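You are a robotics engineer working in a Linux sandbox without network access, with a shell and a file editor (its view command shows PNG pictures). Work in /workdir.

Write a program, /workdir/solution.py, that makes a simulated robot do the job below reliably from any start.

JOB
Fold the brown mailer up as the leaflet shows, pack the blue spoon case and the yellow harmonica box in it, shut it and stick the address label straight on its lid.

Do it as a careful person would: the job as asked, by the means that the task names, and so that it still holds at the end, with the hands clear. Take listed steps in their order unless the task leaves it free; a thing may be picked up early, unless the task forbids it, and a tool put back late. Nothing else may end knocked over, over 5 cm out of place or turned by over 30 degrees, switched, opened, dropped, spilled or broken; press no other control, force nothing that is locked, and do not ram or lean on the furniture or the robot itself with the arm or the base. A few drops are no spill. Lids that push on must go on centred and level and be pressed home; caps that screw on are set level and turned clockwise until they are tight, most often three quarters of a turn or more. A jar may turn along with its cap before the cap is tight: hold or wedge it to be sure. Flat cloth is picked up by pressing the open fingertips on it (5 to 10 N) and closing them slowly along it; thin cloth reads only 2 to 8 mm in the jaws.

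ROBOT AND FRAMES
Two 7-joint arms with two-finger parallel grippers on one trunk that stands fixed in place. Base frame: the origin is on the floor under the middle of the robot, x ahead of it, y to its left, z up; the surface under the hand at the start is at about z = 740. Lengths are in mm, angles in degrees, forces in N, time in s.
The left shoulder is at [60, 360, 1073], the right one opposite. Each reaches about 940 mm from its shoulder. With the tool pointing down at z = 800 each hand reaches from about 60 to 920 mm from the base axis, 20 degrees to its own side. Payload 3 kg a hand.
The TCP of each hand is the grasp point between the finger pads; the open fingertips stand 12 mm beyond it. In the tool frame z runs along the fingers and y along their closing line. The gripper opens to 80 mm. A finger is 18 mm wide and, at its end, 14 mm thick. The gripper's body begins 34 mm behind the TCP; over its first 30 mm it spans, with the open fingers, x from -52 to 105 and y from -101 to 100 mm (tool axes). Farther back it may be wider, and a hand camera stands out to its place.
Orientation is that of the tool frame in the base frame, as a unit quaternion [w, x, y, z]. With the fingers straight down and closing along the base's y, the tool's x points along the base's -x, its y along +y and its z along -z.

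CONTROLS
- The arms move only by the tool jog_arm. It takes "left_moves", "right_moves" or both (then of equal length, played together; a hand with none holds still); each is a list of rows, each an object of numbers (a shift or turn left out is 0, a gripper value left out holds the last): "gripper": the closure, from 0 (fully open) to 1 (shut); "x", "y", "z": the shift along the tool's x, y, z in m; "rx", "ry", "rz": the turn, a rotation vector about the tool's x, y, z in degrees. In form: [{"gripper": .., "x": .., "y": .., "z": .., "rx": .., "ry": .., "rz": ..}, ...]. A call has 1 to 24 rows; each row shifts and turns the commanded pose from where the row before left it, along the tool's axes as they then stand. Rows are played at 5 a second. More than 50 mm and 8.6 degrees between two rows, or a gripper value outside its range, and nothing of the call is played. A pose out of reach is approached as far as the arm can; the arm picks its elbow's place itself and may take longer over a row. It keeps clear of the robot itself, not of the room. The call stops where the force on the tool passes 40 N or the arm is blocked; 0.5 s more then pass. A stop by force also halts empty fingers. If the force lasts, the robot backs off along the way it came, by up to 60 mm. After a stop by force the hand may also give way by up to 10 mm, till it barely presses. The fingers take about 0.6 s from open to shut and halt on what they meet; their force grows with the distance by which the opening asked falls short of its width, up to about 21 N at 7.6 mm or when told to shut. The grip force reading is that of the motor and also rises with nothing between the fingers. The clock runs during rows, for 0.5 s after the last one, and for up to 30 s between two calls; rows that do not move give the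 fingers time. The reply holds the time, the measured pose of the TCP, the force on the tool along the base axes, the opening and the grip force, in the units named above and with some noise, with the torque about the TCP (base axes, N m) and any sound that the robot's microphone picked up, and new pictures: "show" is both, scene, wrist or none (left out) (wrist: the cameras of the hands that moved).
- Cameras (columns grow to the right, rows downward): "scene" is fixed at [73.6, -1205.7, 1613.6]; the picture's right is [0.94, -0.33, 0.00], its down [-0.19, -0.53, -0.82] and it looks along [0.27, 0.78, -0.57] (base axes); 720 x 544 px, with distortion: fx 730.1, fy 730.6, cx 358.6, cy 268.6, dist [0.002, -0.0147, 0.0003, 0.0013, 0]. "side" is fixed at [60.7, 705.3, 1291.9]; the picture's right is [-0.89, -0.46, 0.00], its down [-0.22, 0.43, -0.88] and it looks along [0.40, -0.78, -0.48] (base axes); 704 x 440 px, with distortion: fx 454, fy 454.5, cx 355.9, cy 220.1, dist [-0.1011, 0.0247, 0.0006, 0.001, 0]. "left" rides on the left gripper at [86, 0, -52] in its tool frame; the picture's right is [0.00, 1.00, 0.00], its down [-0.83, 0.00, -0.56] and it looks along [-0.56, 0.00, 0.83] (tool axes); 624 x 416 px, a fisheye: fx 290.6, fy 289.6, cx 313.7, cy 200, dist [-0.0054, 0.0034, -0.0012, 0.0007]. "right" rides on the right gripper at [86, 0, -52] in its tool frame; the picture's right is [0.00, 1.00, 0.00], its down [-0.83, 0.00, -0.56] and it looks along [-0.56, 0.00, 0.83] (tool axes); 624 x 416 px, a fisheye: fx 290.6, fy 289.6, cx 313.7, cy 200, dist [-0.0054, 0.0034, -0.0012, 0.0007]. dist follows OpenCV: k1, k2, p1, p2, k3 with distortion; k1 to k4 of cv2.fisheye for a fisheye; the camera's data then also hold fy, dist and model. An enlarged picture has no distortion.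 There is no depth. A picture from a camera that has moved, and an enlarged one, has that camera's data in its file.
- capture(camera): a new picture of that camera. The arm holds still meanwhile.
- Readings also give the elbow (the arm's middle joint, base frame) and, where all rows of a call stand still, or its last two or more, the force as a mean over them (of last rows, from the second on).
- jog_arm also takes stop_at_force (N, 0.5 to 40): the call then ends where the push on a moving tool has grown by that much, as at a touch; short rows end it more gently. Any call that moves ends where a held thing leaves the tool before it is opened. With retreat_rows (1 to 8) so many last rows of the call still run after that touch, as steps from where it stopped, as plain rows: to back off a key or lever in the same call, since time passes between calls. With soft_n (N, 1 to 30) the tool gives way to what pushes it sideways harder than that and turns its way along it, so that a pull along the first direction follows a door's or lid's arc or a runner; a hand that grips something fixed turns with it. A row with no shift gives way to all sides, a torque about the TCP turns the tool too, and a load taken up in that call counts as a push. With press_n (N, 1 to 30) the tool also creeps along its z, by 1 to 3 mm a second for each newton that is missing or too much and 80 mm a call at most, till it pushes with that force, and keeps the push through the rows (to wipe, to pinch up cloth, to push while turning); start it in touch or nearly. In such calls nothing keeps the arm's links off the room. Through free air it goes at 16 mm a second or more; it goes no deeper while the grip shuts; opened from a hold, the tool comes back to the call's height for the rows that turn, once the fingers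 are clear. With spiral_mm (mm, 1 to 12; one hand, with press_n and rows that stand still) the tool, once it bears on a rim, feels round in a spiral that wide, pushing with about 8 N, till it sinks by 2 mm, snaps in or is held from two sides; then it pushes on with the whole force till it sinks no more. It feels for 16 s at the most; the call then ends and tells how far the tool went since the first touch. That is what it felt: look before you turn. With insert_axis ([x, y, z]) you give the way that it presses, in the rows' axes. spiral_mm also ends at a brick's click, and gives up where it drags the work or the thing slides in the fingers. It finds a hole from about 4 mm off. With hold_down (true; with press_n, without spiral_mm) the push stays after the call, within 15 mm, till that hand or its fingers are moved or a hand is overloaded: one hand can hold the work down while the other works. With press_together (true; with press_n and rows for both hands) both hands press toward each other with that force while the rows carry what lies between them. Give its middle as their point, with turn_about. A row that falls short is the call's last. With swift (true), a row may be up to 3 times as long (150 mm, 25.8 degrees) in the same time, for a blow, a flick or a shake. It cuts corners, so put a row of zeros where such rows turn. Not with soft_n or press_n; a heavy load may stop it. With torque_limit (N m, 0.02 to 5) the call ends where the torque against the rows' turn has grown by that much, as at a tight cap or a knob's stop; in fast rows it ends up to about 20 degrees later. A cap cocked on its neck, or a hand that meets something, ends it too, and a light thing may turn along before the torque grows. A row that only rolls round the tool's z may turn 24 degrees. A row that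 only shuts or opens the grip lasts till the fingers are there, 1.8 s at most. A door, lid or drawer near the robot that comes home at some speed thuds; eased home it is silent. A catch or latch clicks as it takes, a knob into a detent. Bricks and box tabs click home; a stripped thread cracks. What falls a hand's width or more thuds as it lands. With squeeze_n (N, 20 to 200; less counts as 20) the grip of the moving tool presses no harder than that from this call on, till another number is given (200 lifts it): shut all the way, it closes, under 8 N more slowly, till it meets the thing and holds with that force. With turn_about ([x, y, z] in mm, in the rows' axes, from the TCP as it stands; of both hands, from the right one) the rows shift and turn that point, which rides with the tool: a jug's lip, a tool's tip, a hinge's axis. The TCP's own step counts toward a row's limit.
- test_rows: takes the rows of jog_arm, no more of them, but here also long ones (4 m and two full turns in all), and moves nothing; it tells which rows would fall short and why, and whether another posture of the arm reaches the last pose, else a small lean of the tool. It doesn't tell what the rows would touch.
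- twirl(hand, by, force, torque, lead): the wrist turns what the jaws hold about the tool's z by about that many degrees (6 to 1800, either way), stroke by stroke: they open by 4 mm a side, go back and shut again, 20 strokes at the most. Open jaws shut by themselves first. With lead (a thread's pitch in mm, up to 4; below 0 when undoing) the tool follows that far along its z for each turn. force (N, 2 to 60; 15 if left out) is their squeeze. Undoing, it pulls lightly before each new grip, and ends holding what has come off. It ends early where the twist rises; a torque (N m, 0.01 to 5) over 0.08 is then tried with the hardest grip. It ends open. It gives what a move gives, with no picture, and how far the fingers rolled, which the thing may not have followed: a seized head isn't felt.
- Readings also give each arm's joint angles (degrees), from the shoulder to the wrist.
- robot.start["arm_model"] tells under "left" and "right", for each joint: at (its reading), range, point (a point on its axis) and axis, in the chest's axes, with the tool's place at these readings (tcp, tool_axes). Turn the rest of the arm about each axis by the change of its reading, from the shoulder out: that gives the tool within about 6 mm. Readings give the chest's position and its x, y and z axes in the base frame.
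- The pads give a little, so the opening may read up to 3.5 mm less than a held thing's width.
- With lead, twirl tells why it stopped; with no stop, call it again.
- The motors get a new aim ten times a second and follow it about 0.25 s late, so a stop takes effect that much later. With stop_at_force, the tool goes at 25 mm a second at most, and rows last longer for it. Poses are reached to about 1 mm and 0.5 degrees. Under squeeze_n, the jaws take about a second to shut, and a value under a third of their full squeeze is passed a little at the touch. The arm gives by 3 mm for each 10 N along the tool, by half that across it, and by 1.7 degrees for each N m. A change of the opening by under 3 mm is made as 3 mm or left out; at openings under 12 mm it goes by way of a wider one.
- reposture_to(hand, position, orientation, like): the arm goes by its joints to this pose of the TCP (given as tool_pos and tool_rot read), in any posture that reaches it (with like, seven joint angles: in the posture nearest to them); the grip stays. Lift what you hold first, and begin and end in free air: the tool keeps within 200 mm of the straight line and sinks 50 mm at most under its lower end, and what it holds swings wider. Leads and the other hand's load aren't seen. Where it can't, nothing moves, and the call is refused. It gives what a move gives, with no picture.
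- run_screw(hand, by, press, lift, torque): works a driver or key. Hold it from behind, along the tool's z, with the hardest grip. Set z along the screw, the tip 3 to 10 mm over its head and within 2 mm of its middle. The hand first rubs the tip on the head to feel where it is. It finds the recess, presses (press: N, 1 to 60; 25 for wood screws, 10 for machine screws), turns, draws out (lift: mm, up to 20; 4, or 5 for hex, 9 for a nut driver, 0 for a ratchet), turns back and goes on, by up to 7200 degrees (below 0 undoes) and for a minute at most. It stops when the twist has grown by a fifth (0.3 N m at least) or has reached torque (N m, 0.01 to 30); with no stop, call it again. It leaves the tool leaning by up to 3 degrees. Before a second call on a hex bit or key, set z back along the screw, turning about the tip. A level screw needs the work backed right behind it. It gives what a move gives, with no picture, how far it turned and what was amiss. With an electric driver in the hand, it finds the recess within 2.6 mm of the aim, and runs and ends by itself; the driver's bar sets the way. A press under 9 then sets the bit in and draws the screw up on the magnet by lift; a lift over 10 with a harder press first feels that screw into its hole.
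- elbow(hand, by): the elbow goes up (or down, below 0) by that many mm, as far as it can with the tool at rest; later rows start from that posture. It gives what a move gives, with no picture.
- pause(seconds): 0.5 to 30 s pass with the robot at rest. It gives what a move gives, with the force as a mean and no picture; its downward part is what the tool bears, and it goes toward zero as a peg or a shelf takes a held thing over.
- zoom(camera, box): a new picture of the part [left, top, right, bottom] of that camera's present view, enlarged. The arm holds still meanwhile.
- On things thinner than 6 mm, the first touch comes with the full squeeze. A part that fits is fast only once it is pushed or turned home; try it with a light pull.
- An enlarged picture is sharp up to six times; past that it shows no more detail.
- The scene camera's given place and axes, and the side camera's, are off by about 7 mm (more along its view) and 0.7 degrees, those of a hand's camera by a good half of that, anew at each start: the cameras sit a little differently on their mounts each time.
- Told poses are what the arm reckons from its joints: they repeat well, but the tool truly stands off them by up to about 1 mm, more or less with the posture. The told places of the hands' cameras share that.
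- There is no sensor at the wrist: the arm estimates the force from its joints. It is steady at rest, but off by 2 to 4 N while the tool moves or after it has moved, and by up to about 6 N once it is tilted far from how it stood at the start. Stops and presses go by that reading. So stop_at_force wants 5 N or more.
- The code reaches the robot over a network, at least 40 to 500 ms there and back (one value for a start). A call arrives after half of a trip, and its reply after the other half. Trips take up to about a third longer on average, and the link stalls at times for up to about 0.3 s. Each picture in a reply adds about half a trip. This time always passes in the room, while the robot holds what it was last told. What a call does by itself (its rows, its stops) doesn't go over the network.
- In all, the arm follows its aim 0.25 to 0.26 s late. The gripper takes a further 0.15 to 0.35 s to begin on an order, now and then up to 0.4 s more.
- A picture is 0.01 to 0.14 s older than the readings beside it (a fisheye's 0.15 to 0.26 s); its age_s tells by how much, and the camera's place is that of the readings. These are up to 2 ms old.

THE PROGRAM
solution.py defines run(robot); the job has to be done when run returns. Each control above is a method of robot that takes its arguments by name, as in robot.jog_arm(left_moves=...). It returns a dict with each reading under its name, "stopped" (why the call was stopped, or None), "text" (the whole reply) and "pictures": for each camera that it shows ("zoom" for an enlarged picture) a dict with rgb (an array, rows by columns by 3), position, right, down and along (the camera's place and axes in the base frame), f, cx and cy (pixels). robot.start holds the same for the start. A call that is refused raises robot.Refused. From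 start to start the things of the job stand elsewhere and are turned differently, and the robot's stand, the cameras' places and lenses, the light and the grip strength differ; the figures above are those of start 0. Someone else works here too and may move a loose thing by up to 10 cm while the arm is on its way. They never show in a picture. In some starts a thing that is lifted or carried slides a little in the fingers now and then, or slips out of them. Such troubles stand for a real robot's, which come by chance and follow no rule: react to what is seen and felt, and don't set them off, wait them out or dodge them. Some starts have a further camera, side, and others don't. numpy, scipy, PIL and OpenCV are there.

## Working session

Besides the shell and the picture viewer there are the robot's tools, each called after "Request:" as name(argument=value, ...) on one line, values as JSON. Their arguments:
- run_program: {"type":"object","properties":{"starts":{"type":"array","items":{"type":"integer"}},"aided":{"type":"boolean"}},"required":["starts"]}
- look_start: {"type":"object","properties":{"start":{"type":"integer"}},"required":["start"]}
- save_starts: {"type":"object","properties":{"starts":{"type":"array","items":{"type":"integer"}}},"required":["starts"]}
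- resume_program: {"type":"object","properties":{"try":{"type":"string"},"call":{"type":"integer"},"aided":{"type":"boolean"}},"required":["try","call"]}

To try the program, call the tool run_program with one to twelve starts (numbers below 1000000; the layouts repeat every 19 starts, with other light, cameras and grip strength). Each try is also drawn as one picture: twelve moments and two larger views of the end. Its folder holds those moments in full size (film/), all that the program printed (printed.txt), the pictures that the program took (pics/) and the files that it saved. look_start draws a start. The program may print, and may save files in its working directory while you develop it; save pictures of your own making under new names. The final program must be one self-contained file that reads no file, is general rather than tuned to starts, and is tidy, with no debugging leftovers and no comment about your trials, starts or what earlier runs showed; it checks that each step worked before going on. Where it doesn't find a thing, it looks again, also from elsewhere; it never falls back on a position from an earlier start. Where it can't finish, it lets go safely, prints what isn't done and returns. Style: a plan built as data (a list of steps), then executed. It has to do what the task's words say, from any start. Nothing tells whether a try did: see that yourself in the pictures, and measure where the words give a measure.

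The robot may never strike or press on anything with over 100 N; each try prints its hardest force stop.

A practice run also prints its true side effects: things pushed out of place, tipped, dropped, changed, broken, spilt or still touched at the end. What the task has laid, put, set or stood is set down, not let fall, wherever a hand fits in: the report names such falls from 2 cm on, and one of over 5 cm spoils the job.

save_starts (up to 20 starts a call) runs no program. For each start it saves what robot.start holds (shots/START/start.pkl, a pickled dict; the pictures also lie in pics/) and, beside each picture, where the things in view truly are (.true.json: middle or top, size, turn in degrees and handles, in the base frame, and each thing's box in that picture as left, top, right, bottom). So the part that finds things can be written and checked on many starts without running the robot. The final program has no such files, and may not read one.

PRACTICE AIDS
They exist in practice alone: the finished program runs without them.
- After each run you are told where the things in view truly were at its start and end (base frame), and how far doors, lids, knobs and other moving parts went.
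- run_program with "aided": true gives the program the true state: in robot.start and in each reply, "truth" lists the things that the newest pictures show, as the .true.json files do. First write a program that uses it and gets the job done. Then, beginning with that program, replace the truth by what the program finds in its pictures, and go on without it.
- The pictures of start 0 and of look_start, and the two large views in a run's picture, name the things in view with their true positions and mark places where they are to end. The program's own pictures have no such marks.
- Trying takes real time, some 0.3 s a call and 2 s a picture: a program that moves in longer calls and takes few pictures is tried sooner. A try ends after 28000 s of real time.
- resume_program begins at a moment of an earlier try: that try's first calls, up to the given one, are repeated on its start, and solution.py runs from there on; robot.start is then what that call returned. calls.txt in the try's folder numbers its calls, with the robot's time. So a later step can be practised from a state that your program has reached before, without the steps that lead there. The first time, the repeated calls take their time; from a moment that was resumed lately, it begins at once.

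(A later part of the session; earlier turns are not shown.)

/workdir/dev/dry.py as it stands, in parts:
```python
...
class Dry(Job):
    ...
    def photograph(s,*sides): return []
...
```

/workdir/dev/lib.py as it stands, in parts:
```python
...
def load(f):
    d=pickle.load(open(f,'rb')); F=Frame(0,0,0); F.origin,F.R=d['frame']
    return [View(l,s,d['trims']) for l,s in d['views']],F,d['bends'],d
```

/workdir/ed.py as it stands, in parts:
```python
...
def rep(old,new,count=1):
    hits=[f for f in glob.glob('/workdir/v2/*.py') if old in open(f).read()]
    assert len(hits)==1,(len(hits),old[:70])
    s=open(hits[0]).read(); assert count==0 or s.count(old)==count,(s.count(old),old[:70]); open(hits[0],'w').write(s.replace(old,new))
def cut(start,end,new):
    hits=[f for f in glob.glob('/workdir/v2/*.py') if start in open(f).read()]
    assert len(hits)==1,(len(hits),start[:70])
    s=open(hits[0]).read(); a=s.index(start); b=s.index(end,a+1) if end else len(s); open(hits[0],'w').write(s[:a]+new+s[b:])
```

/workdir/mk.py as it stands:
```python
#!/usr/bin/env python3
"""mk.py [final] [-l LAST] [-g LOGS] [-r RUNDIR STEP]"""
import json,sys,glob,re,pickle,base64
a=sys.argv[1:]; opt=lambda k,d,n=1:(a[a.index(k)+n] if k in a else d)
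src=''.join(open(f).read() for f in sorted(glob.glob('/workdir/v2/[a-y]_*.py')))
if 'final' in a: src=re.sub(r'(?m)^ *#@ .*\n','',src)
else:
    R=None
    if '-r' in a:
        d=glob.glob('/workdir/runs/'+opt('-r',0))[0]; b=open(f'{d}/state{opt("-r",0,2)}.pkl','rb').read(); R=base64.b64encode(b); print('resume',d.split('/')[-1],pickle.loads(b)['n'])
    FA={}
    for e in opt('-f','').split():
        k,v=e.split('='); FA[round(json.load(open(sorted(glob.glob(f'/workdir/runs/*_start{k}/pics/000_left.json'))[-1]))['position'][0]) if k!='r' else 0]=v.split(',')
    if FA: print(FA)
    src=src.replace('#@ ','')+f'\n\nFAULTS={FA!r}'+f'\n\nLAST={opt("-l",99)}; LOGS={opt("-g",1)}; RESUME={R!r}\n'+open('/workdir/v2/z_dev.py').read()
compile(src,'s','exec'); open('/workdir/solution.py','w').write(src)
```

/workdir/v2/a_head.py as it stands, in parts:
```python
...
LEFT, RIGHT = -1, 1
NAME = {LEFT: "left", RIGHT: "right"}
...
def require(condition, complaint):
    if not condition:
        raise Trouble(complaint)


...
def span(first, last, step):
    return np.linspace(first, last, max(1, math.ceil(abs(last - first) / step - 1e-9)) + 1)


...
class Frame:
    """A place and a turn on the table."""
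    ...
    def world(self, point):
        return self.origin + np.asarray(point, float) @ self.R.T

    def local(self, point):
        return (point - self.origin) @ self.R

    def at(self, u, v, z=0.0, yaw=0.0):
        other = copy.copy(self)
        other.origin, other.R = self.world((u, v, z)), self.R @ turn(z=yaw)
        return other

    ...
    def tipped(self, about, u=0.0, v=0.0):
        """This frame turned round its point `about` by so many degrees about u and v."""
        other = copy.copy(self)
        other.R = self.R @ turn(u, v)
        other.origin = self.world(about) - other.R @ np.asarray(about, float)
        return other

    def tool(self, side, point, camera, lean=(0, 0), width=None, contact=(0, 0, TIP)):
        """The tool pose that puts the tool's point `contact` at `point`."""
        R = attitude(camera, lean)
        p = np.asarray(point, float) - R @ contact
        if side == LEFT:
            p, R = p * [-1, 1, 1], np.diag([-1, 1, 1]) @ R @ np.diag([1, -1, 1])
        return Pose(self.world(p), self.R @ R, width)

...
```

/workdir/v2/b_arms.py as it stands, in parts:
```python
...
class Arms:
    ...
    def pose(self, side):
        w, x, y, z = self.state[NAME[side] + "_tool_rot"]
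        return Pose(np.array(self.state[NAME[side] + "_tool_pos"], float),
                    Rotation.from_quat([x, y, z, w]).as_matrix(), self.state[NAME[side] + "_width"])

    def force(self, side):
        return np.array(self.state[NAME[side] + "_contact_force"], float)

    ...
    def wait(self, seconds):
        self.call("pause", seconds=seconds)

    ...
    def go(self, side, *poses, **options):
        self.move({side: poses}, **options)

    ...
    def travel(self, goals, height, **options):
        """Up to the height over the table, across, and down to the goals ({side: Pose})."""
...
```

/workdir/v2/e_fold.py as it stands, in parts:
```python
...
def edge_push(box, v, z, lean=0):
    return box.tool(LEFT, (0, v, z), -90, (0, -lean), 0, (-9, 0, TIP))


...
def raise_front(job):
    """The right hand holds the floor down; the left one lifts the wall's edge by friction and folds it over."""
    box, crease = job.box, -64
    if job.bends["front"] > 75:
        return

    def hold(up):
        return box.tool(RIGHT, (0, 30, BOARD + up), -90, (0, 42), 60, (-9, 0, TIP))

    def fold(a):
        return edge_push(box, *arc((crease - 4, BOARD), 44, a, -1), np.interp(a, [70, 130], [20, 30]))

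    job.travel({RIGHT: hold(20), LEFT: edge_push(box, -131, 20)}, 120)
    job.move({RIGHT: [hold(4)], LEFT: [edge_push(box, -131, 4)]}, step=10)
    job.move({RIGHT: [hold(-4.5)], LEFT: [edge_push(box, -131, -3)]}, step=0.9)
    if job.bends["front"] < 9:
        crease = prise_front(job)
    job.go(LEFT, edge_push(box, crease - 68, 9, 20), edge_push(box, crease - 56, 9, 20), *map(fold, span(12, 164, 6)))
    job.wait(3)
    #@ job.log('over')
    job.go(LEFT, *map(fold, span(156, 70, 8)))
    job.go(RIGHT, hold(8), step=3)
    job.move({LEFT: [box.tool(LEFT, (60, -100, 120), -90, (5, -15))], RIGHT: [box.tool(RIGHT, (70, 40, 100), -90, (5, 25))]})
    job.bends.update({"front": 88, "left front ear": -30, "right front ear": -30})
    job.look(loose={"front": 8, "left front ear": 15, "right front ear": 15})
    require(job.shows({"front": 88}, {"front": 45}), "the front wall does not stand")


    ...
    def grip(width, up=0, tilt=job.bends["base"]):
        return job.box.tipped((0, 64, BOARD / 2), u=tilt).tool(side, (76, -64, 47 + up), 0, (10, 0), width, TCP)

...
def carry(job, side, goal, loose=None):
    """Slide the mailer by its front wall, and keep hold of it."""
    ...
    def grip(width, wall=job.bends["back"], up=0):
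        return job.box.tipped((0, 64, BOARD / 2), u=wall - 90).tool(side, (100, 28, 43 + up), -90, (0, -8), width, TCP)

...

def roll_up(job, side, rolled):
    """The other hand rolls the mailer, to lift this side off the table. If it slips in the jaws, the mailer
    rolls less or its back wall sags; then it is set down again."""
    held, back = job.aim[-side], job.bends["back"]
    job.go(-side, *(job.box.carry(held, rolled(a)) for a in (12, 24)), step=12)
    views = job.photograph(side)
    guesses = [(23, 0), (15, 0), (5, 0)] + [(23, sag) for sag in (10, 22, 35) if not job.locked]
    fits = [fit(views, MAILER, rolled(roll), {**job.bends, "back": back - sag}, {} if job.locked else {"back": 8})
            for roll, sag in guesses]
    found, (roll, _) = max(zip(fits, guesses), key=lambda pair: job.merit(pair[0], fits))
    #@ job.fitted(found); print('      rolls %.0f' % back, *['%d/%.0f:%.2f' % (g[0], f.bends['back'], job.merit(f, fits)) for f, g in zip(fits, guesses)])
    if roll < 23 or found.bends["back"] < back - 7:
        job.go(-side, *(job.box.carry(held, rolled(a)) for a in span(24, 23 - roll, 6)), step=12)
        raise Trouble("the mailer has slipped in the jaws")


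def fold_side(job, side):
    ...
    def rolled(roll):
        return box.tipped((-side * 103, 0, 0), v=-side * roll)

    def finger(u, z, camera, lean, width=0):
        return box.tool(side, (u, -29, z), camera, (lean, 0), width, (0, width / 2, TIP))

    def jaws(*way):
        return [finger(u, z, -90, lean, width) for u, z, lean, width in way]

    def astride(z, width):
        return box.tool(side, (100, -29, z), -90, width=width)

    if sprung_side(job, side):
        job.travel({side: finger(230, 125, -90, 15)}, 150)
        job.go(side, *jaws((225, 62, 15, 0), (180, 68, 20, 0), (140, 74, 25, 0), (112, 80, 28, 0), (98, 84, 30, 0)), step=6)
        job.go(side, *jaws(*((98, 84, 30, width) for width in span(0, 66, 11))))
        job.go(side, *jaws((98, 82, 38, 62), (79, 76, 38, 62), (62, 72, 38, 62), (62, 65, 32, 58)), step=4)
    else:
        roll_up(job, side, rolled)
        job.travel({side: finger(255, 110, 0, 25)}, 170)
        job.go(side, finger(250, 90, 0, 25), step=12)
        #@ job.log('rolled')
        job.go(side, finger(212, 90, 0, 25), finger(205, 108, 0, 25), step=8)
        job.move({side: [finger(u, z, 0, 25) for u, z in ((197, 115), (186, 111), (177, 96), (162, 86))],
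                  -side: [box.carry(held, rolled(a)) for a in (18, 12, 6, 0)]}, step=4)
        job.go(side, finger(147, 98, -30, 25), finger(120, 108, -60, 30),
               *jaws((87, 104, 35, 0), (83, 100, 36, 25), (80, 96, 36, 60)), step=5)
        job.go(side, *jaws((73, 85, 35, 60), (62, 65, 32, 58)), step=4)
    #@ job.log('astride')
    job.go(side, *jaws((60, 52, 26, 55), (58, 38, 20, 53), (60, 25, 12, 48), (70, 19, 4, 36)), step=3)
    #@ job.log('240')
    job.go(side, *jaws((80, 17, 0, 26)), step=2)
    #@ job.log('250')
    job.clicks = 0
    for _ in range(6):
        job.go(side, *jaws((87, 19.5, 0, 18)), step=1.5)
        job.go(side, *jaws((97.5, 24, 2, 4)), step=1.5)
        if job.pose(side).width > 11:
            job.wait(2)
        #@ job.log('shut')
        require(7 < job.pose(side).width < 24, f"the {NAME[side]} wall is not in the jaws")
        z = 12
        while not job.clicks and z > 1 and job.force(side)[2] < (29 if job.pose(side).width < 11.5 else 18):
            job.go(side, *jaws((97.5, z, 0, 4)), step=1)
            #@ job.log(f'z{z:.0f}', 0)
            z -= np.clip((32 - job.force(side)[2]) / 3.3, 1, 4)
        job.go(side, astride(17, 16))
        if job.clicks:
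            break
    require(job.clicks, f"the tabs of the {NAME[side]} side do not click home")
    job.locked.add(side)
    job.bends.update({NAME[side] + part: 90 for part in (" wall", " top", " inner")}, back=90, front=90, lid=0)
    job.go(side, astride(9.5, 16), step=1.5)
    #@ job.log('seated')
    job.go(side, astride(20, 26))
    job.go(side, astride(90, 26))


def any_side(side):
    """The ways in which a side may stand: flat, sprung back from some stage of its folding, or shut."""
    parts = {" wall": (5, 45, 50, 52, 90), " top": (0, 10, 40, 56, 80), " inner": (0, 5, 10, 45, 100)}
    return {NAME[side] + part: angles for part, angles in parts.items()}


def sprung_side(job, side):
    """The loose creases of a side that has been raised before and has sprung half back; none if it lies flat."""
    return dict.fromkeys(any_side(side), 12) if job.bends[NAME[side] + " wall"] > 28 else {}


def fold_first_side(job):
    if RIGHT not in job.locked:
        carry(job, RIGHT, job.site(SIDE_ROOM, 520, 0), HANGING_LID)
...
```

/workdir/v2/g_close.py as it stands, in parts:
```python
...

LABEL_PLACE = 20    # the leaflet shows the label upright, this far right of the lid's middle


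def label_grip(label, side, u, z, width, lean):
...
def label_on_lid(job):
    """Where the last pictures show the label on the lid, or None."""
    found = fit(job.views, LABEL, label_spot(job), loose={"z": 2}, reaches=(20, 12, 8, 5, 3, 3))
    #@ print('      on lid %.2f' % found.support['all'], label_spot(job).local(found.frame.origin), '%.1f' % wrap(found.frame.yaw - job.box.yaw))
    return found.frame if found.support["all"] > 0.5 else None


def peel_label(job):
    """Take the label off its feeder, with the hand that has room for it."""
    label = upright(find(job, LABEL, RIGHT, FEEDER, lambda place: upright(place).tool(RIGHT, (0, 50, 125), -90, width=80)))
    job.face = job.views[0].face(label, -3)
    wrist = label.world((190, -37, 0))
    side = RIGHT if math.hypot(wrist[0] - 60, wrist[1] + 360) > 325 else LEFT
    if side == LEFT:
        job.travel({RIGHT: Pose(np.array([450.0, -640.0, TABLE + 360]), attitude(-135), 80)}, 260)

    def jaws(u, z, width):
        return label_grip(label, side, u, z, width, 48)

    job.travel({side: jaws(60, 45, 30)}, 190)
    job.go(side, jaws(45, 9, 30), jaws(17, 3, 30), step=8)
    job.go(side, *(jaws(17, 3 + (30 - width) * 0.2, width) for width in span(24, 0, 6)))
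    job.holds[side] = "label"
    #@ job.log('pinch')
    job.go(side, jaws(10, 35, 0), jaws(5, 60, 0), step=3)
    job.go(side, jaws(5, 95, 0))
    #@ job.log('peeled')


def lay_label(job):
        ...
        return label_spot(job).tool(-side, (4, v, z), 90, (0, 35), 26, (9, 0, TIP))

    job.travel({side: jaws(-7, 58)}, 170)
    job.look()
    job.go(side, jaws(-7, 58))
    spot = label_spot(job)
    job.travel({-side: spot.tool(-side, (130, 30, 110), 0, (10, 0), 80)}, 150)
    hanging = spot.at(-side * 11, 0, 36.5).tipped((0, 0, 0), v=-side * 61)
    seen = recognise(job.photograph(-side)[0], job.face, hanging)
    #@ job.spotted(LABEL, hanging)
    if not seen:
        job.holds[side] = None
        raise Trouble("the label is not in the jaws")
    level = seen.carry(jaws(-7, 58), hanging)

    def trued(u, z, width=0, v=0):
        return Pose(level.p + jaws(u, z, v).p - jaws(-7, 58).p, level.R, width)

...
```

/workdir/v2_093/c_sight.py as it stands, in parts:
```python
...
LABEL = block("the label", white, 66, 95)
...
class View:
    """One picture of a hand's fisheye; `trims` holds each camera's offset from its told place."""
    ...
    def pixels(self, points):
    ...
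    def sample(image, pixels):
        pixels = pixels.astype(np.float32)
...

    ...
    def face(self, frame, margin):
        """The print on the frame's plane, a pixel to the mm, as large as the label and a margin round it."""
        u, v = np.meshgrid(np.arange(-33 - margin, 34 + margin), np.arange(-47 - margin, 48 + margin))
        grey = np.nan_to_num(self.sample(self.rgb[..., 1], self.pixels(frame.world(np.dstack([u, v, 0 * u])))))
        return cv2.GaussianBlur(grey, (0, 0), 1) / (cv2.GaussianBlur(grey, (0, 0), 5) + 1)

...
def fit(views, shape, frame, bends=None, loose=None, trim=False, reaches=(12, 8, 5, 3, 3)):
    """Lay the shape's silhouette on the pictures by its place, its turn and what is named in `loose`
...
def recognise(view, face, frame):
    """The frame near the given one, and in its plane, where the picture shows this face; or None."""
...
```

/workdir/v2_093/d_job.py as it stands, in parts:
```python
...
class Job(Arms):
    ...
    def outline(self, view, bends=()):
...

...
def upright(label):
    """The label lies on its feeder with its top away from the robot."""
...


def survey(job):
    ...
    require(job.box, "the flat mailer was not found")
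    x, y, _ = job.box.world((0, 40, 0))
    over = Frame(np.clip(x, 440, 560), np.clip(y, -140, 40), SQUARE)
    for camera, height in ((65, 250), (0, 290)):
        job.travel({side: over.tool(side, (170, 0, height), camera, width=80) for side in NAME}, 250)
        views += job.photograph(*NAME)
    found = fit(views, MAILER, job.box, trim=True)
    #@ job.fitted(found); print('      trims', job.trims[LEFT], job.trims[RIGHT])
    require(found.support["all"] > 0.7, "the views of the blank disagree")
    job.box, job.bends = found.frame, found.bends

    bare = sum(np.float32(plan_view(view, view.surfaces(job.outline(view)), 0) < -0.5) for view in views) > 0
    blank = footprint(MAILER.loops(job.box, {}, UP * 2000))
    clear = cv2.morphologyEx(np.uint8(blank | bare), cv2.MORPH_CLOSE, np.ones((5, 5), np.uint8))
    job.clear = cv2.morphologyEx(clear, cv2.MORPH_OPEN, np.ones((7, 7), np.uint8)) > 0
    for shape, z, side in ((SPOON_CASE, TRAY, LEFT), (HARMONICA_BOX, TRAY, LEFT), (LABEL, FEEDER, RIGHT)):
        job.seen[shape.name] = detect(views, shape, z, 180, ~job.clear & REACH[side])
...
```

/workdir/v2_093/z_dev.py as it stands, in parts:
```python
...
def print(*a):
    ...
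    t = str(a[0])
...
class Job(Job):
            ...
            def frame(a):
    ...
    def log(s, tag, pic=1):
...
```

View /tmp/v.png

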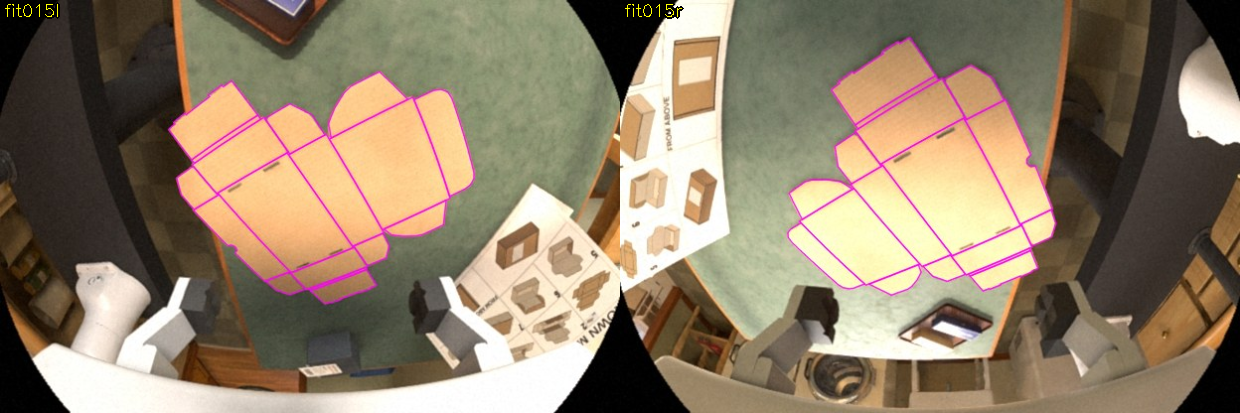

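```bash
cd /workdir; cp -r v2 v2_096; cat ed.py; python3 - <<'E'
exec(open('/workdir/ed.py').read())
cut('''    if sprung_side(job, side):
        job.travel({side: finger(230''','''    else:
        roll_up(job, side, rolled)''','''    if sprung_side(job, side):
        job.travel({side: finger(195, 150, -90, 25, 76)}, 150)
        job.go(side, finger(195, 100, -90, 25, 76), step=12)
        job.go(side, *jaws((140, 90, 35, 76), (105, 84, 45, 76), (53, 80, 40, 66), (58, 62, 30, 54)), step=4)
        #@ job.log('again')
        job.go(side, *jaws((60, 52, 26, 50), (58, 38, 20, 50)), step=3)
''')
cut('''    #@ job.log('astride')''','''    #@ job.log('240')''','''        #@ job.log('astride')
        job.go(side, *jaws((60, 52, 26, 55), (58, 38, 20, 53)), step=3)
    job.go(side, *jaws((60, 25, 12, 48), (70, 19, 4, 36)), step=3)
''')
cut('''    job.clicks = 0
    for _ in range(6):''','''def any_side''','''    job.clicks = 0
    job.go(side, *jaws((87, 19.5, 0, 18)), step=1.5)
    job.go(side, *jaws((97.5, 24, 2, 4)), step=1.5)
    press_tabs(job, side)


def press_tabs(job, side):
    """With the double wall in the jaws, push its tabs into their slots: by the pads first, then by the palm.
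    Pads that slip are shut harder."""
    def astride(z, width):
        return job.box.tool(side, (100, -29, z), -90, width=width)

    for attempt, width in enumerate((4, 0, 0, 4, 0, 0)):
        if attempt:
            job.go(side, astride(22 + attempt, 16))
            job.grip(side, width)
        if job.pose(side).width > 11:
            job.wait(2)
        #@ job.log('shut')
        require(7 < job.pose(side).width < 24, f"the {NAME[side]} wall is not in the jaws")
        z = 15 + attempt if attempt else 12
        while not job.clicks and z > 1 and job.force(side)[2] < (29 if job.pose(side).width < 11.5 else 18):
            job.go(side, astride(z, width), step=1)
            #@ job.log(f'z{z:.0f}', 0)
            z -= np.clip((32 - job.force(side)[2]) / 3.3, 1, 4)
        job.go(side, astride(max(z, 13), 16))
        job.go(side, astride(9.5, 16), step=0.8)
        #@ job.log('seated')
        if job.clicks:
            break
    require(job.clicks, f"the tabs of the {NAME[side]} side do not click home")
    job.locked.add(side)
    job.bends.update({NAME[side] + part: 90 for part in (" wall", " top", " inner")}, back=90, front=90, lid=0)
    job.go(side, astride(20, 26))
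    job.go(side, astride(90, 26))


''')
rep('''    def astride(z, width):
        return box.tool(side, (100, -29, z), -90, width=width)

''','')
rep('require(found.support["all"] > 0.7, "the views','require(found.support["all"] > 0.5, "the views')
rep('''        grey = np.nan_to_num(self.sample(self.rgb[..., 1], self.pixels(frame.world(np.dstack([u, v, 0 * u])))))
''','''        grey = self.sample(self.rgb[..., 1], self.pixels(frame.world(np.dstack([u, v, 0 * u]))))
        grey[np.isnan(grey)] = np.median(np.nan_to_num(grey))
''')
rep('upright(place).tool(RIGHT, (0, 50, 125)','upright(place).tool(RIGHT, (0, 32, 125)')
rep('''    job.go(LEFT, edge_push(box, crease - 68, 9, 20), edge_push(box, crease - 56, 9, 20), *map(fold, span(12, 164, 6)))
''','''    job.go(LEFT, edge_push(box, crease - 68, 9, 20), edge_push(box, crease - 56, 9, 20), *map(fold, (12, 18, 24)), step=3)
    job.go(LEFT, *map(fold, span(30, 164, 6)))
''')
E
sed -n '/^def fold_side/,/^def any_side/p' v2/e_fold.py
```

```text
import glob
def rep(old,new,count=1):
    hits=[f for f in glob.glob('/workdir/v2/*.py') if old in open(f).read()]
    assert len(hits)==1,(len(hits),old[:70])
    s=open(hits[0]).read(); assert count==0 or s.count(old)==count,(s.count(old),old[:70]); open(hits[0],'w').write(s.replace(old,new))
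def cut(start,end,new):
    hits=[f for f in glob.glob('/workdir/v2/*.py') if start in open(f).read()]
    assert len(hits)==1,(len(hits),start[:70])
    s=open(hits[0]).read(); a=s.index(start); b=s.index(end,a+1) if end else len(s); open(hits[0],'w').write(s[:a]+new+s[b:])
def fold_side(job, side):
    """The other hand rolls the mailer so that this one gets under the side; it raises the wall, folds
    the inner wall down between its fingers, and presses the tabs into their slots."""
    box, held = job.box, job.aim[-side]

    def rolled(roll):
        return box.tipped((-side * 103, 0, 0), v=-side * roll)

    def finger(u, z, camera, lean, width=0):
        return box.tool(side, (u, -29, z), camera, (lean, 0), width, (0, width / 2, TIP))

    def jaws(*way):
        return [finger(u, z, -90, lean, width) for u, z, lean, width in way]

    if sprung_side(job, side):
        job.travel({side: finger(195, 150, -90, 25, 76)}, 150)
        job.go(side, finger(195, 100, -90, 25, 76), step=12)
        job.go(side, *jaws((140, 90, 35, 76), (105, 84, 45, 76), (53, 80, 40, 66), (58, 62, 30, 54)), step=4)
        #@ job.log('again')
        job.go(side, *jaws((60, 52, 26, 50), (58, 38, 20, 50)), step=3)
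    else:
        roll_up(job, side, rolled)
        job.travel({side: finger(255, 110, 0, 25)}, 170)
        job.go(side, finger(250, 90, 0, 25), step=12)
        #@ job.log('rolled')
        job.go(side, finger(212, 90, 0, 25), finger(205, 108, 0, 25), step=8)
        job.move({side: [finger(u, z, 0, 25) for u, z in ((197, 115), (186, 111), (177, 96), (162, 86))],
                  -side: [box.carry(held, rolled(a)) for a in (18, 12, 6, 0)]}, step=4)
        job.go(side, finger(147, 98, -30, 25), finger(120, 108, -60, 30),
               *jaws((87, 104, 35, 0), (83, 100, 36, 25), (80, 96, 36, 60)), step=5)
        job.go(side, *jaws((73, 85, 35, 60), (62, 65, 32, 58)), step=4)
        #@ job.log('astride')
        job.go(side, *jaws((60, 52, 26, 55), (58, 38, 20, 53)), step=3)
    job.go(side, *jaws((60, 25, 12, 48), (70, 19, 4, 36)), step=3)
    #@ job.log('240')
    job.go(side, *jaws((80, 17, 0, 26)), step=2)
    #@ job.log('250')
    job.clicks = 0
    job.go(side, *jaws((87, 19.5, 0, 18)), step=1.5)
    job.go(side, *jaws((97.5, 24, 2, 4)), step=1.5)
    press_tabs(job, side)


def press_tabs(job, side):
    """With the double wall in the jaws, push its tabs into their slots: by the pads first, then by the palm.
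    Pads that slip are shut harder."""
    def astride(z, width):
        return job.box.tool(side, (100, -29, z), -90, width=width)

    for attempt, width in enumerate((4, 0, 0, 4, 0, 0)):
        if attempt:
            job.go(side, astride(22 + attempt, 16))
            job.grip(side, width)
        if job.pose(side).width > 11:
            job.wait(2)
        #@ job.log('shut')
        require(7 < job.pose(side).width < 24, f"the {NAME[side]} wall is not in the jaws")
        z = 15 + attempt if attempt else 12
        while not job.clicks and z > 1 and job.force(side)[2] < (29 if job.pose(side).width < 11.5 else 18):
            job.go(side, astride(z, width), step=1)
            #@ job.log(f'z{z:.0f}', 0)
            z -= np.clip((32 - job.force(side)[2]) / 3.3, 1, 4)
        job.go(side, astride(max(z, 13), 16))
        job.go(side, astride(9.5, 16), step=0.8)
        #@ job.log('seated')
        if job.clicks:
            break
    require(job.clicks, f"the tabs of the {NAME[side]} side do not click home")
    job.locked.add(side)
    job.bends.update({NAME[side] + part: 90 for part in (" wall", " top", " inner")}, back=90, front=90, lid=0)
    job.go(side, astride(20, 26))
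    job.go(side, astride(90, 26))


def any_side(side):
```

```bash
cd /workdir; cat > dev/hang.py <<'E'
import pickle,sys,glob,re,numpy as np,cv2
exec(''.join(open(f'/workdir/v2/{f}').read() for f in ('a_head.py','c_sight.py')))
for run in sorted(glob.glob('runs/089_start*')+glob.glob('runs/09[36]_start*')):
    m=re.search(r'face ([\d.]+).*\n\[(\d+)\] the label off (\(.*?\))',open(run+'/log.txt').read())
    if not m: continue
    d=pickle.load(open(f'{run}/fit{m.group(2)}.pkl','rb'))
    v=View(*d['views'][0],d['trims']); F=Frame(0,0,0); F.origin,F.R=d['frame']
    f=fit([v],LABEL,F,reaches=(20,12,8,5,3,3)); r=F.R.T@f.frame.R
    g=fit([v],LABEL,F.at(0,0,0).tipped((0,0,0),v=0).at(0,150,0),reaches=(20,12,8,5,3,3))
    print(run[-2:],m.group(1),m.group(3),'outline %.2f'%f.support['all'],np.round(F.local(f.frame.origin)[:2],1),'%.1f'%np.degrees(np.arctan2(r[1,0],r[0,0])),'| elsewhere %.2f'%g.support['all'])
E
python3 dev/hang.py
```

```text
55 0.69 (1.9 -0.6 -0.3|-3.3) outline 1.00 [ 2.  -1.6] -1.2 | elsewhere 0.11
65 0.73 (3.8 -0.0 0.3|-1.3) outline 0.91 [ 3.8 -0.4] -0.6 | elsewhere 0.12
68 0.73 (-0.7 2.9 0.3|-0.8) outline 0.91 [-1.5  1.5] -0.4 | elsewhere 0.08
69 0.75 (0.7 0.6 -0.3|-1.4) outline 0.92 [0.6 1.5] -1.0 | elsewhere 0.08
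70 0.72 (2.4 0.7 -1.3|-0.3) outline 0.92 [ 2.3 -0.2] -0.3 | elsewhere 0.11
71 0.81 (-0.7 0.5 0.2|0.2) outline 0.92 [-0.4 -0.5] 0.2 | elsewhere 0.09
72 0.73 (-0.9 -0.8 0.7|-2.7) outline 0.92 [-0.8 -0.9] -1.3 | elsewhere 0.06
73 0.75 (-0.6 -0.1 -0.0|-1.3) outline 0.94 [-0.7 -0.2] -0.6 | elsewhere 0.06
74 0.78 (-2.2 -1.1 0.9|-1.8) outline 0.94 [-1.7 -1.5] -1.1 | elsewhere 0.32
75 0.72 (0.3 0.7 0.5|-1.6) outline 0.91 [-0.6 -0.2] -0.7 | elsewhere 0.06
77 0.76 (3.2 -0.7 -0.7|-4.6) outline 0.94 [ 2.3 -1.8] -2.3 | elsewhere 0.11
79 0.76 (1.3 0.5 0.7|-0.4) outline 0.92 [0.5 0.7] -0.7 | elsewhere 0.09
80 0.59 (-0.1 -3.0 -0.9|-0.0) outline 0.94 [-0.3 -3.1] -0.2 | elsewhere 0.08
81 0.79 (-2.1 -1.1 1.4|-0.2) outline 0.18 [-1.2 -1.8] 2.9 | elsewhere 0.09
82 0.55 (1.0 0.1 -0.7|0.2) outline 0.92 [ 1.4 -0.7] -0.4 | elsewhere 0.11
83 0.72 (1.9 -0.1 -0.3|-0.5) outline 0.92 [ 2.8 -0. ] -0.3 | elsewhere 0.17
84 0.84 (-2.7 -0.6 -0.3|-3.4) outline 0.94 [-2.7 -0.6] -1.4 | elsewhere 0.05
85 0.82 (0.0 -0.8 1.0|-2.3) outline 0.92 [ 0.4 -0.6] -1.1 | elsewhere 0.09
86 0.81 (-0.6 -3.0 -0.0|1.0) outline 0.26 [-2.5 -2.7] 0.2 | elsewhere 0.18
87 0.75 (-0.2 1.0 -0.7|-1.5) outline 0.94 [-0.5 -0.1] -0.9 | elsewhere 0.12
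88 0.70 (1.9 0.6 -0.3|0.9) outline 0.86 [2. 1.] -0.0 | elsewhere 0.11
89 0.80 (1.1 0.6 -0.9|-2.4) outline 0.92 [0.4 1.1] -1.5 | elsewhere 0.09
90 0.81 (2.5 2.5 0.6|-4.8) outline 0.92 [2.8 1.4] -2.1 | elsewhere 0.08
91 0.75 (0.2 0.9 0.7|-0.1) outline 0.92 [0.4 0.3] -0.5 | elsewhere 0.11
```

```bash
cd /workdir; python3 - <<'E'
exec(open('/workdir/ed.py').read())
rep('''    seen = recognise(job.photograph(-side)[0], job.face, hanging)
''','''    outline = fit(job.photograph(-side), LABEL, hanging, reaches=WIDE_REACHES)
    seen = outline.frame if outline.support["all"] > 0.6 else recognise(job.views[0], job.face, hanging)
    #@ print('      outline %.2f' % outline.support['all'], seen and hanging.local(seen.origin))
''')
rep('loose={"z": 2}, reaches=(20, 12, 8, 5, 3, 3))','loose={"z": 2}, reaches=WIDE_REACHES)')
rep('''this far right of the lid's middle
''','''this far right of the lid's middle
WIDE_REACHES = (20, 12, 8, 5, 3, 3)
''')
rep('''    views = job.photograph(side)
    guesses = [(23, 0)''','''    #@ if f'{job.k}:slip' in job.faults: job.faults.remove(f'{job.k}:slip'); job.go(-side, job.box.carry(held, rolled(12)))
    views = job.photograph(side)
    guesses = [(23, 0)''')
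E
./mk.py -g 1 -l 8 -f "81=7:astride,8:250 82=7:250,8:astride 83=7:shut,8:slip 84=7:240,8:shut 85=7:slip,8:240 86=7:shut,8:shut 88=7:250,8:250 89=7:astride,8:astride"; python3 dev/dry.py 2>&1 | tail -3
```

```text
{576: ['7:astride', '8:250'], 452: ['7:250', '8:astride'], 458: ['7:shut', '8:slip'], 501: ['7:240', '8:shut'], 581: ['7:slip', '8:240'], 424: ['7:shut', '8:shut'], 438: ['7:250', '8:250'], 514: ['7:astride', '8:astride']}
    first,last=int(A[0]),int(A[1]); trials=int(A[2]) if len(A)>2 else 2; OFF=np.array([float(a) for a in A[3:5]] or [0,0])
                   ~^^^
IndexError: list index out of range
```

Request:
run_program(starts=[81,82,83,84,85,86,88,89,92,79], aided=true)

```text
start 81: the program ran to its end; ended at 590 s after 317 calls; force stops 0; side effects: sold box front is still touched; picture: runs/105_start81/film.png
truly, at the start (base frame, mm): brown mailer middle [354.0, -90.0, 741.0], turned -118.0 degrees; blue spoon case middle [344.0, 321.0, 756.0], turned -156.0 degrees; brown mailer inside top [357.0, -92.0, 743.0], turned -118.0 degrees; yellow harmonica box middle [376.0, 239.0, 757.0], turned -163.0 degrees; address label middle [327.0, -431.0, 815.0], turned -115.0 degrees; brown mailer right lid wing middle [465.0, -279.0, 741.0], turned to 0.0 degrees (shut 90.0, open 0.0); brown mailer tuck flap middle [595.0, -220.0, 741.0], turned to -0.0 degrees (shut 90.0, open 0.0); brown mailer lid middle [517.0, -178.0, 741.0], turned to 0.0 degrees (shut 90.0, open 0.0); label feeder middle [359.0, -446.0, 777.0], turned -115.0 degrees; brown mailer right back ear middle [374.0, -247.0, 741.0], turned to 0.0 degrees (shut 90.0, open 0.0); brown mailer back wall middle [436.0, -134.0, 741.0], turned to -0.0 degrees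 (shut 90.0, open 0.0); brown mailer left inner wall middle [448.0, 84.0, 741.0], turned to 0.0 degrees (shut 90.0, open 0.0); mailer leaflet middle [866.0, -43.0, 873.0], turned -91.0 degrees; brown mailer left lid wing middle [573.0, -79.0, 741.0], turned to 0.0 degrees (shut 90.0, open 0.0); brown mailer left wall top middle [433.0, 56.0, 741.0], turned to 0.0 degrees (shut 90.0, open 0.0); brown mailer left back ear middle [496.0, -21.0, 741.0], turned to 0.0 degrees (shut 90.0, open 0.0)
truly, at the end (base frame, mm): brown mailer middle [525.0, 3.0, 742.0], turned -90.0 degrees; blue spoon case middle [344.0, 321.0, 756.0], turned -156.0 degrees; brown mailer inside top [529.0, 3.0, 743.0], turned -90.0 degrees; yellow harmonica box middle [376.0, 239.0, 757.0], turned -163.0 degrees; address label middle [327.0, -431.0, 815.0], turned -115.0 degrees; brown mailer right front ear middle [489.0, -97.0, 770.0], turned to 89.6 degrees (shut 90.0, open 0.0); brown mailer right inner wall middle [524.0, -94.0, 772.0], turned to 89.9 degrees (shut 90.0, open 0.0); brown mailer right wall top middle [524.0, -98.0, 801.0], turned to 89.4 degrees (shut 90.0, open 0.0); brown mailer right outer wall middle [524.0, -101.0, 771.0], turned to 89.5 degrees (shut 90.0, open 0.0); brown mailer front wall middle [461.0, 3.0, 771.0], turned to 90.2 degrees (shut 90.0, open 0.0); brown mailer right back ear middle [560.0, -98.0, 770.0], turned to 89.6 degrees (shut 90.0, open 0.0); brown mailer left lid wing middle [592.0, 116.0, 865.0], turned to -1.1 degrees (shut 90.0, open 0.0); brown mailer back wall middle [589.0, 2.0, 771.0], turned to 89.4 degrees (shut 90.0, open 0.0); brown mailer tuck flap middle [591.0, 2.0, 951.0], turned to 0.0 degrees (shut 90.0, open 0.0); brown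 mailer right lid wing middle [590.0, -112.0, 865.0], turned to -1.1 degrees (shut 90.0, open 0.0); brown mailer lid middle [590.0, 2.0, 863.0], turned to 0.2 degrees (shut 90.0, open 0.0)
truly, parts that move: brown mailer right lid wing turns from 90 (shut) to 0 (open) degrees: 0 at the start, -1.5 to 0.5 on the way, -1.1 at the end; brown mailer tuck flap turns from 90 (shut) to 0 (open) degrees: -0 at the start, -0 to -0 on the way, 0 at the end; brown mailer lid turns from 90 (shut) to 0 (open) degrees: 0 at the start, -1.4 to 8.4 on the way, 0.2 at the end; brown mailer right back ear turns from 90 (shut) to 0 (open) degrees: 0 at the start, 0 to 158.4 on the way, 89.6 at the end; brown mailer back wall turns from 90 (shut) to 0 (open) degrees: -0 at the start, -0 to 106.5 on the way, 89.4 at the end; brown mailer left inner wall turns from 90 (shut) to 0 (open) degrees: 0 at the start, 0 to 104.1 on the way, 88.1 at the end; brown mailer left lid wing turns from 90 (shut) to 0 (open) degrees: 0 at the start, -1.5 to 0.1 on the way, -1.1 at the end; brown mailer left wall top turns from 90 (shut) to 0 (open) degrees: 0 at the start, 0 to 99.4 on the way, 91.2 at the end
fold the right side: INJECTED astride
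fold the left side: INJECTED 250
The mailer is folded, packed, shut and labelled.

start 82: the program ran to its end; ended at 621 s after 318 calls; force stops 0; side effects: sold box front is still touched; picture: runs/105_start82/film.png
truly, at the start (base frame, mm): brown mailer middle [393.0, -62.0, 741.0], turned -80.0 degrees; blue spoon case middle [615.0, 371.0, 756.0], turned 49.0 degrees; brown mailer inside top [397.0, -61.0, 743.0], turned -80.0 degrees; yellow harmonica box middle [552.0, 433.0, 757.0], turned 42.0 degrees; address label middle [463.0, -417.0, 815.0], turned -91.0 degrees; brown mailer right back ear middle [505.0, -173.0, 741.0], turned to 0.0 degrees (shut 90.0, open 0.0); brown mailer right outer wall middle [415.0, -193.0, 741.0], turned to 0.0 degrees (shut 90.0, open 0.0); brown mailer right wall top middle [420.0, -225.0, 741.0], turned to 0.0 degrees (shut 90.0, open 0.0); brown mailer right inner wall middle [426.0, -257.0, 741.0], turned to 0.0 degrees (shut 90.0, open 0.0); brown mailer right lid wing middle [596.0, -143.0, 741.0], turned to 0.0 degrees (shut 90.0, open 0.0); brown mailer back wall middle [485.0, -46.0, 741.0], turned to -0.0 degrees (shut 90.0, open 0.0); sold tray middle [584.0, 402.0, 745.0], turned 46.0 degrees; brown mailer right front ear middle [323.0, -204.0, 741.0], turned to 0.0 degrees (shut 90.0, open 0.0); brown mailer lid middle [576.0, -31.0, 741.0], turned to 0.0 degrees (shut 90.0, open 0.0); label feeder middle [499.0, -417.0, 777.0], turned -91.0 degrees; brown mailer front wall middle [301.0, -77.0, 741.0], turned to 0.0 degrees (shut 90.0, open 0.0)
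truly, at the end (base frame, mm): brown mailer middle [521.0, -5.0, 742.0], turned -90.0 degrees; blue spoon case middle [615.0, 371.0, 756.0], turned 49.0 degrees; brown mailer inside top [525.0, -4.0, 743.0], turned -90.0 degrees; yellow harmonica box middle [552.0, 433.0, 757.0], turned 42.0 degrees; address label middle [463.0, -417.0, 815.0], turned -91.0 degrees; brown mailer right front ear middle [487.0, -105.0, 770.0], turned to 89.6 degrees (shut 90.0, open 0.0); brown mailer right inner wall middle [522.0, -101.0, 772.0], turned to 90.5 degrees (shut 90.0, open 0.0); brown mailer right wall top middle [522.0, -105.0, 801.0], turned to 88.8 degrees (shut 90.0, open 0.0); brown mailer right outer wall middle [522.0, -108.0, 771.0], turned to 89.5 degrees (shut 90.0, open 0.0); brown mailer front wall middle [457.0, -5.0, 771.0], turned to 90.0 degrees (shut 90.0, open 0.0); brown mailer right back ear middle [557.0, -104.0, 770.0], turned to 89.6 degrees (shut 90.0, open 0.0); brown mailer left lid wing middle [586.0, 110.0, 865.0], turned to -1.2 degrees (shut 90.0, open 0.0); brown mailer back wall middle [585.0, -4.0, 771.0], turned to 89.9 degrees (shut 90.0, open 0.0); brown mailer tuck flap middle [588.0, -4.0, 951.0], turned to -0.0 degrees (shut 90.0, open 0.0); brown mailer right lid wing middle [588.0, -118.0, 865.0], turned to -1.2 degrees (shut 90.0, open 0.0); brown mailer lid middle [586.0, -4.0, 863.0], turned to -0.9 degrees (shut 90.0, open 0.0)
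truly, parts that move: brown mailer right back ear turns from 90 (shut) to 0 (open) degrees: 0 at the start, 0 to 156.2 on the way, 89.6 at the end; brown mailer right outer wall turns from 90 (shut) to 0 (open) degrees: 0 at the start, 0 to 90.4 on the way, 89.5 at the end; brown mailer right wall top turns from 90 (shut) to 0 (open) degrees: 0 at the start, 0 to 99.4 on the way, 88.8 at the end; brown mailer right inner wall turns from 90 (shut) to 0 (open) degrees: 0 at the start, 0 to 108 on the way, 90.5 at the end; brown mailer right lid wing turns from 90 (shut) to 0 (open) degrees: 0 at the start, -1.5 to 0.6 on the way, -1.2 at the end; brown mailer back wall turns from 90 (shut) to 0 (open) degrees: -0 at the start, -0 to 106.4 on the way, 89.9 at the end; brown mailer right front ear turns from 90 (shut) to 0 (open) degrees: 0 at the start, -58.4 to 154.9 on the way, 89.6 at the end; brown mailer lid turns from 90 (shut) to 0 (open) degrees: 0 at the start, -1.5 to 8.2 on the way, -0.9 at the end
fold the right side: INJECTED 250
fold the left side: INJECTED astride
The mailer is folded, packed, shut and labelled.

start 83: the program ran to its end; ended at 665 s after 382 calls; force stops 3, the hardest at 40 N; side effects: none; picture: runs/105_start83/film.png
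truly, at the start (base frame, mm): brown mailer middle [401.0, -53.0, 741.0], turned -136.0 degrees; blue spoon case middle [413.0, 251.0, 756.0], turned 121.0 degrees; brown mailer inside top [404.0, -56.0, 743.0], turned -136.0 degrees; yellow harmonica box middle [335.0, 210.0, 757.0], turned 114.0 degrees; address label middle [451.0, -449.0, 815.0], turned -122.0 degrees; brown mailer lid middle [530.0, -187.0, 741.0], turned to 0.0 degrees (shut 90.0, open 0.0); brown mailer right lid wing middle [449.0, -267.0, 741.0], turned to 0.0 degrees (shut 90.0, open 0.0); brown mailer back wall middle [466.0, -121.0, 741.0], turned to -0.0 degrees (shut 90.0, open 0.0); brown mailer tuck flap middle [591.0, -250.0, 741.0], turned to -0.0 degrees (shut 90.0, open 0.0); brown mailer right back ear middle [373.0, -209.0, 741.0], turned to 0.0 degrees (shut 90.0, open 0.0); brown mailer left lid wing middle [613.0, -108.0, 741.0], turned to 0.0 degrees (shut 90.0, open 0.0); brown mailer left back ear middle [557.0, -30.0, 741.0], turned to 0.0 degrees (shut 90.0, open 0.0); brown mailer left inner wall middle [543.0, 85.0, 741.0], turned to 0.0 degrees (shut 90.0, open 0.0); brown mailer right outer wall middle [305.0, -146.0, 741.0], turned to 0.0 degrees (shut 90.0, open 0.0); brown mailer left wall top middle [520.0, 62.0, 741.0], turned to 0.0 degrees (shut 90.0, open 0.0); brown mailer right wall top middle [282.0, -169.0, 741.0], turned to 0.0 degrees (shut 90.0, open 0.0)
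truly, at the end (base frame, mm): brown mailer middle [527.0, -53.0, 741.0], turned -90.0 degrees; blue spoon case middle [413.0, 251.0, 756.0], turned 121.0 degrees; brown mailer inside top [531.0, -53.0, 743.0], turned -90.0 degrees; yellow harmonica box middle [335.0, 210.0, 757.0], turned 114.0 degrees; address label middle [451.0, -449.0, 815.0], turned -122.0 degrees; brown mailer left lid wing middle [590.0, 61.0, 865.0], turned to -1.4 degrees (shut 90.0, open 0.0); brown mailer right wall top middle [527.0, -153.0, 800.0], turned to 92.8 degrees (shut 90.0, open 0.0); brown mailer right lid wing middle [591.0, -167.0, 865.0], turned to -1.1 degrees (shut 90.0, open 0.0); brown mailer right front ear middle [491.0, -153.0, 770.0], turned to 89.6 degrees (shut 90.0, open 0.0); brown mailer right outer wall middle [527.0, -157.0, 771.0], turned to 89.5 degrees (shut 90.0, open 0.0); brown mailer right inner wall middle [527.0, -150.0, 771.0], turned to 86.5 degrees (shut 90.0, open 0.0); brown mailer left back ear middle [561.0, 47.0, 769.0], turned to 89.6 degrees (shut 90.0, open 0.0); brown mailer left front ear middle [491.0, 47.0, 770.0], turned to 88.8 degrees (shut 90.0, open 0.0); brown mailer right back ear middle [562.0, -153.0, 769.0], turned to 89.6 degrees (shut 90.0, open 0.0); brown mailer left wall top middle [526.0, 112.0, 751.0], turned to -0.0 degrees (shut 90.0, open 0.0); brown mailer left inner wall middle [526.0, 144.0, 756.0], turned to -0.0 degrees (shut 90.0, open 0.0)
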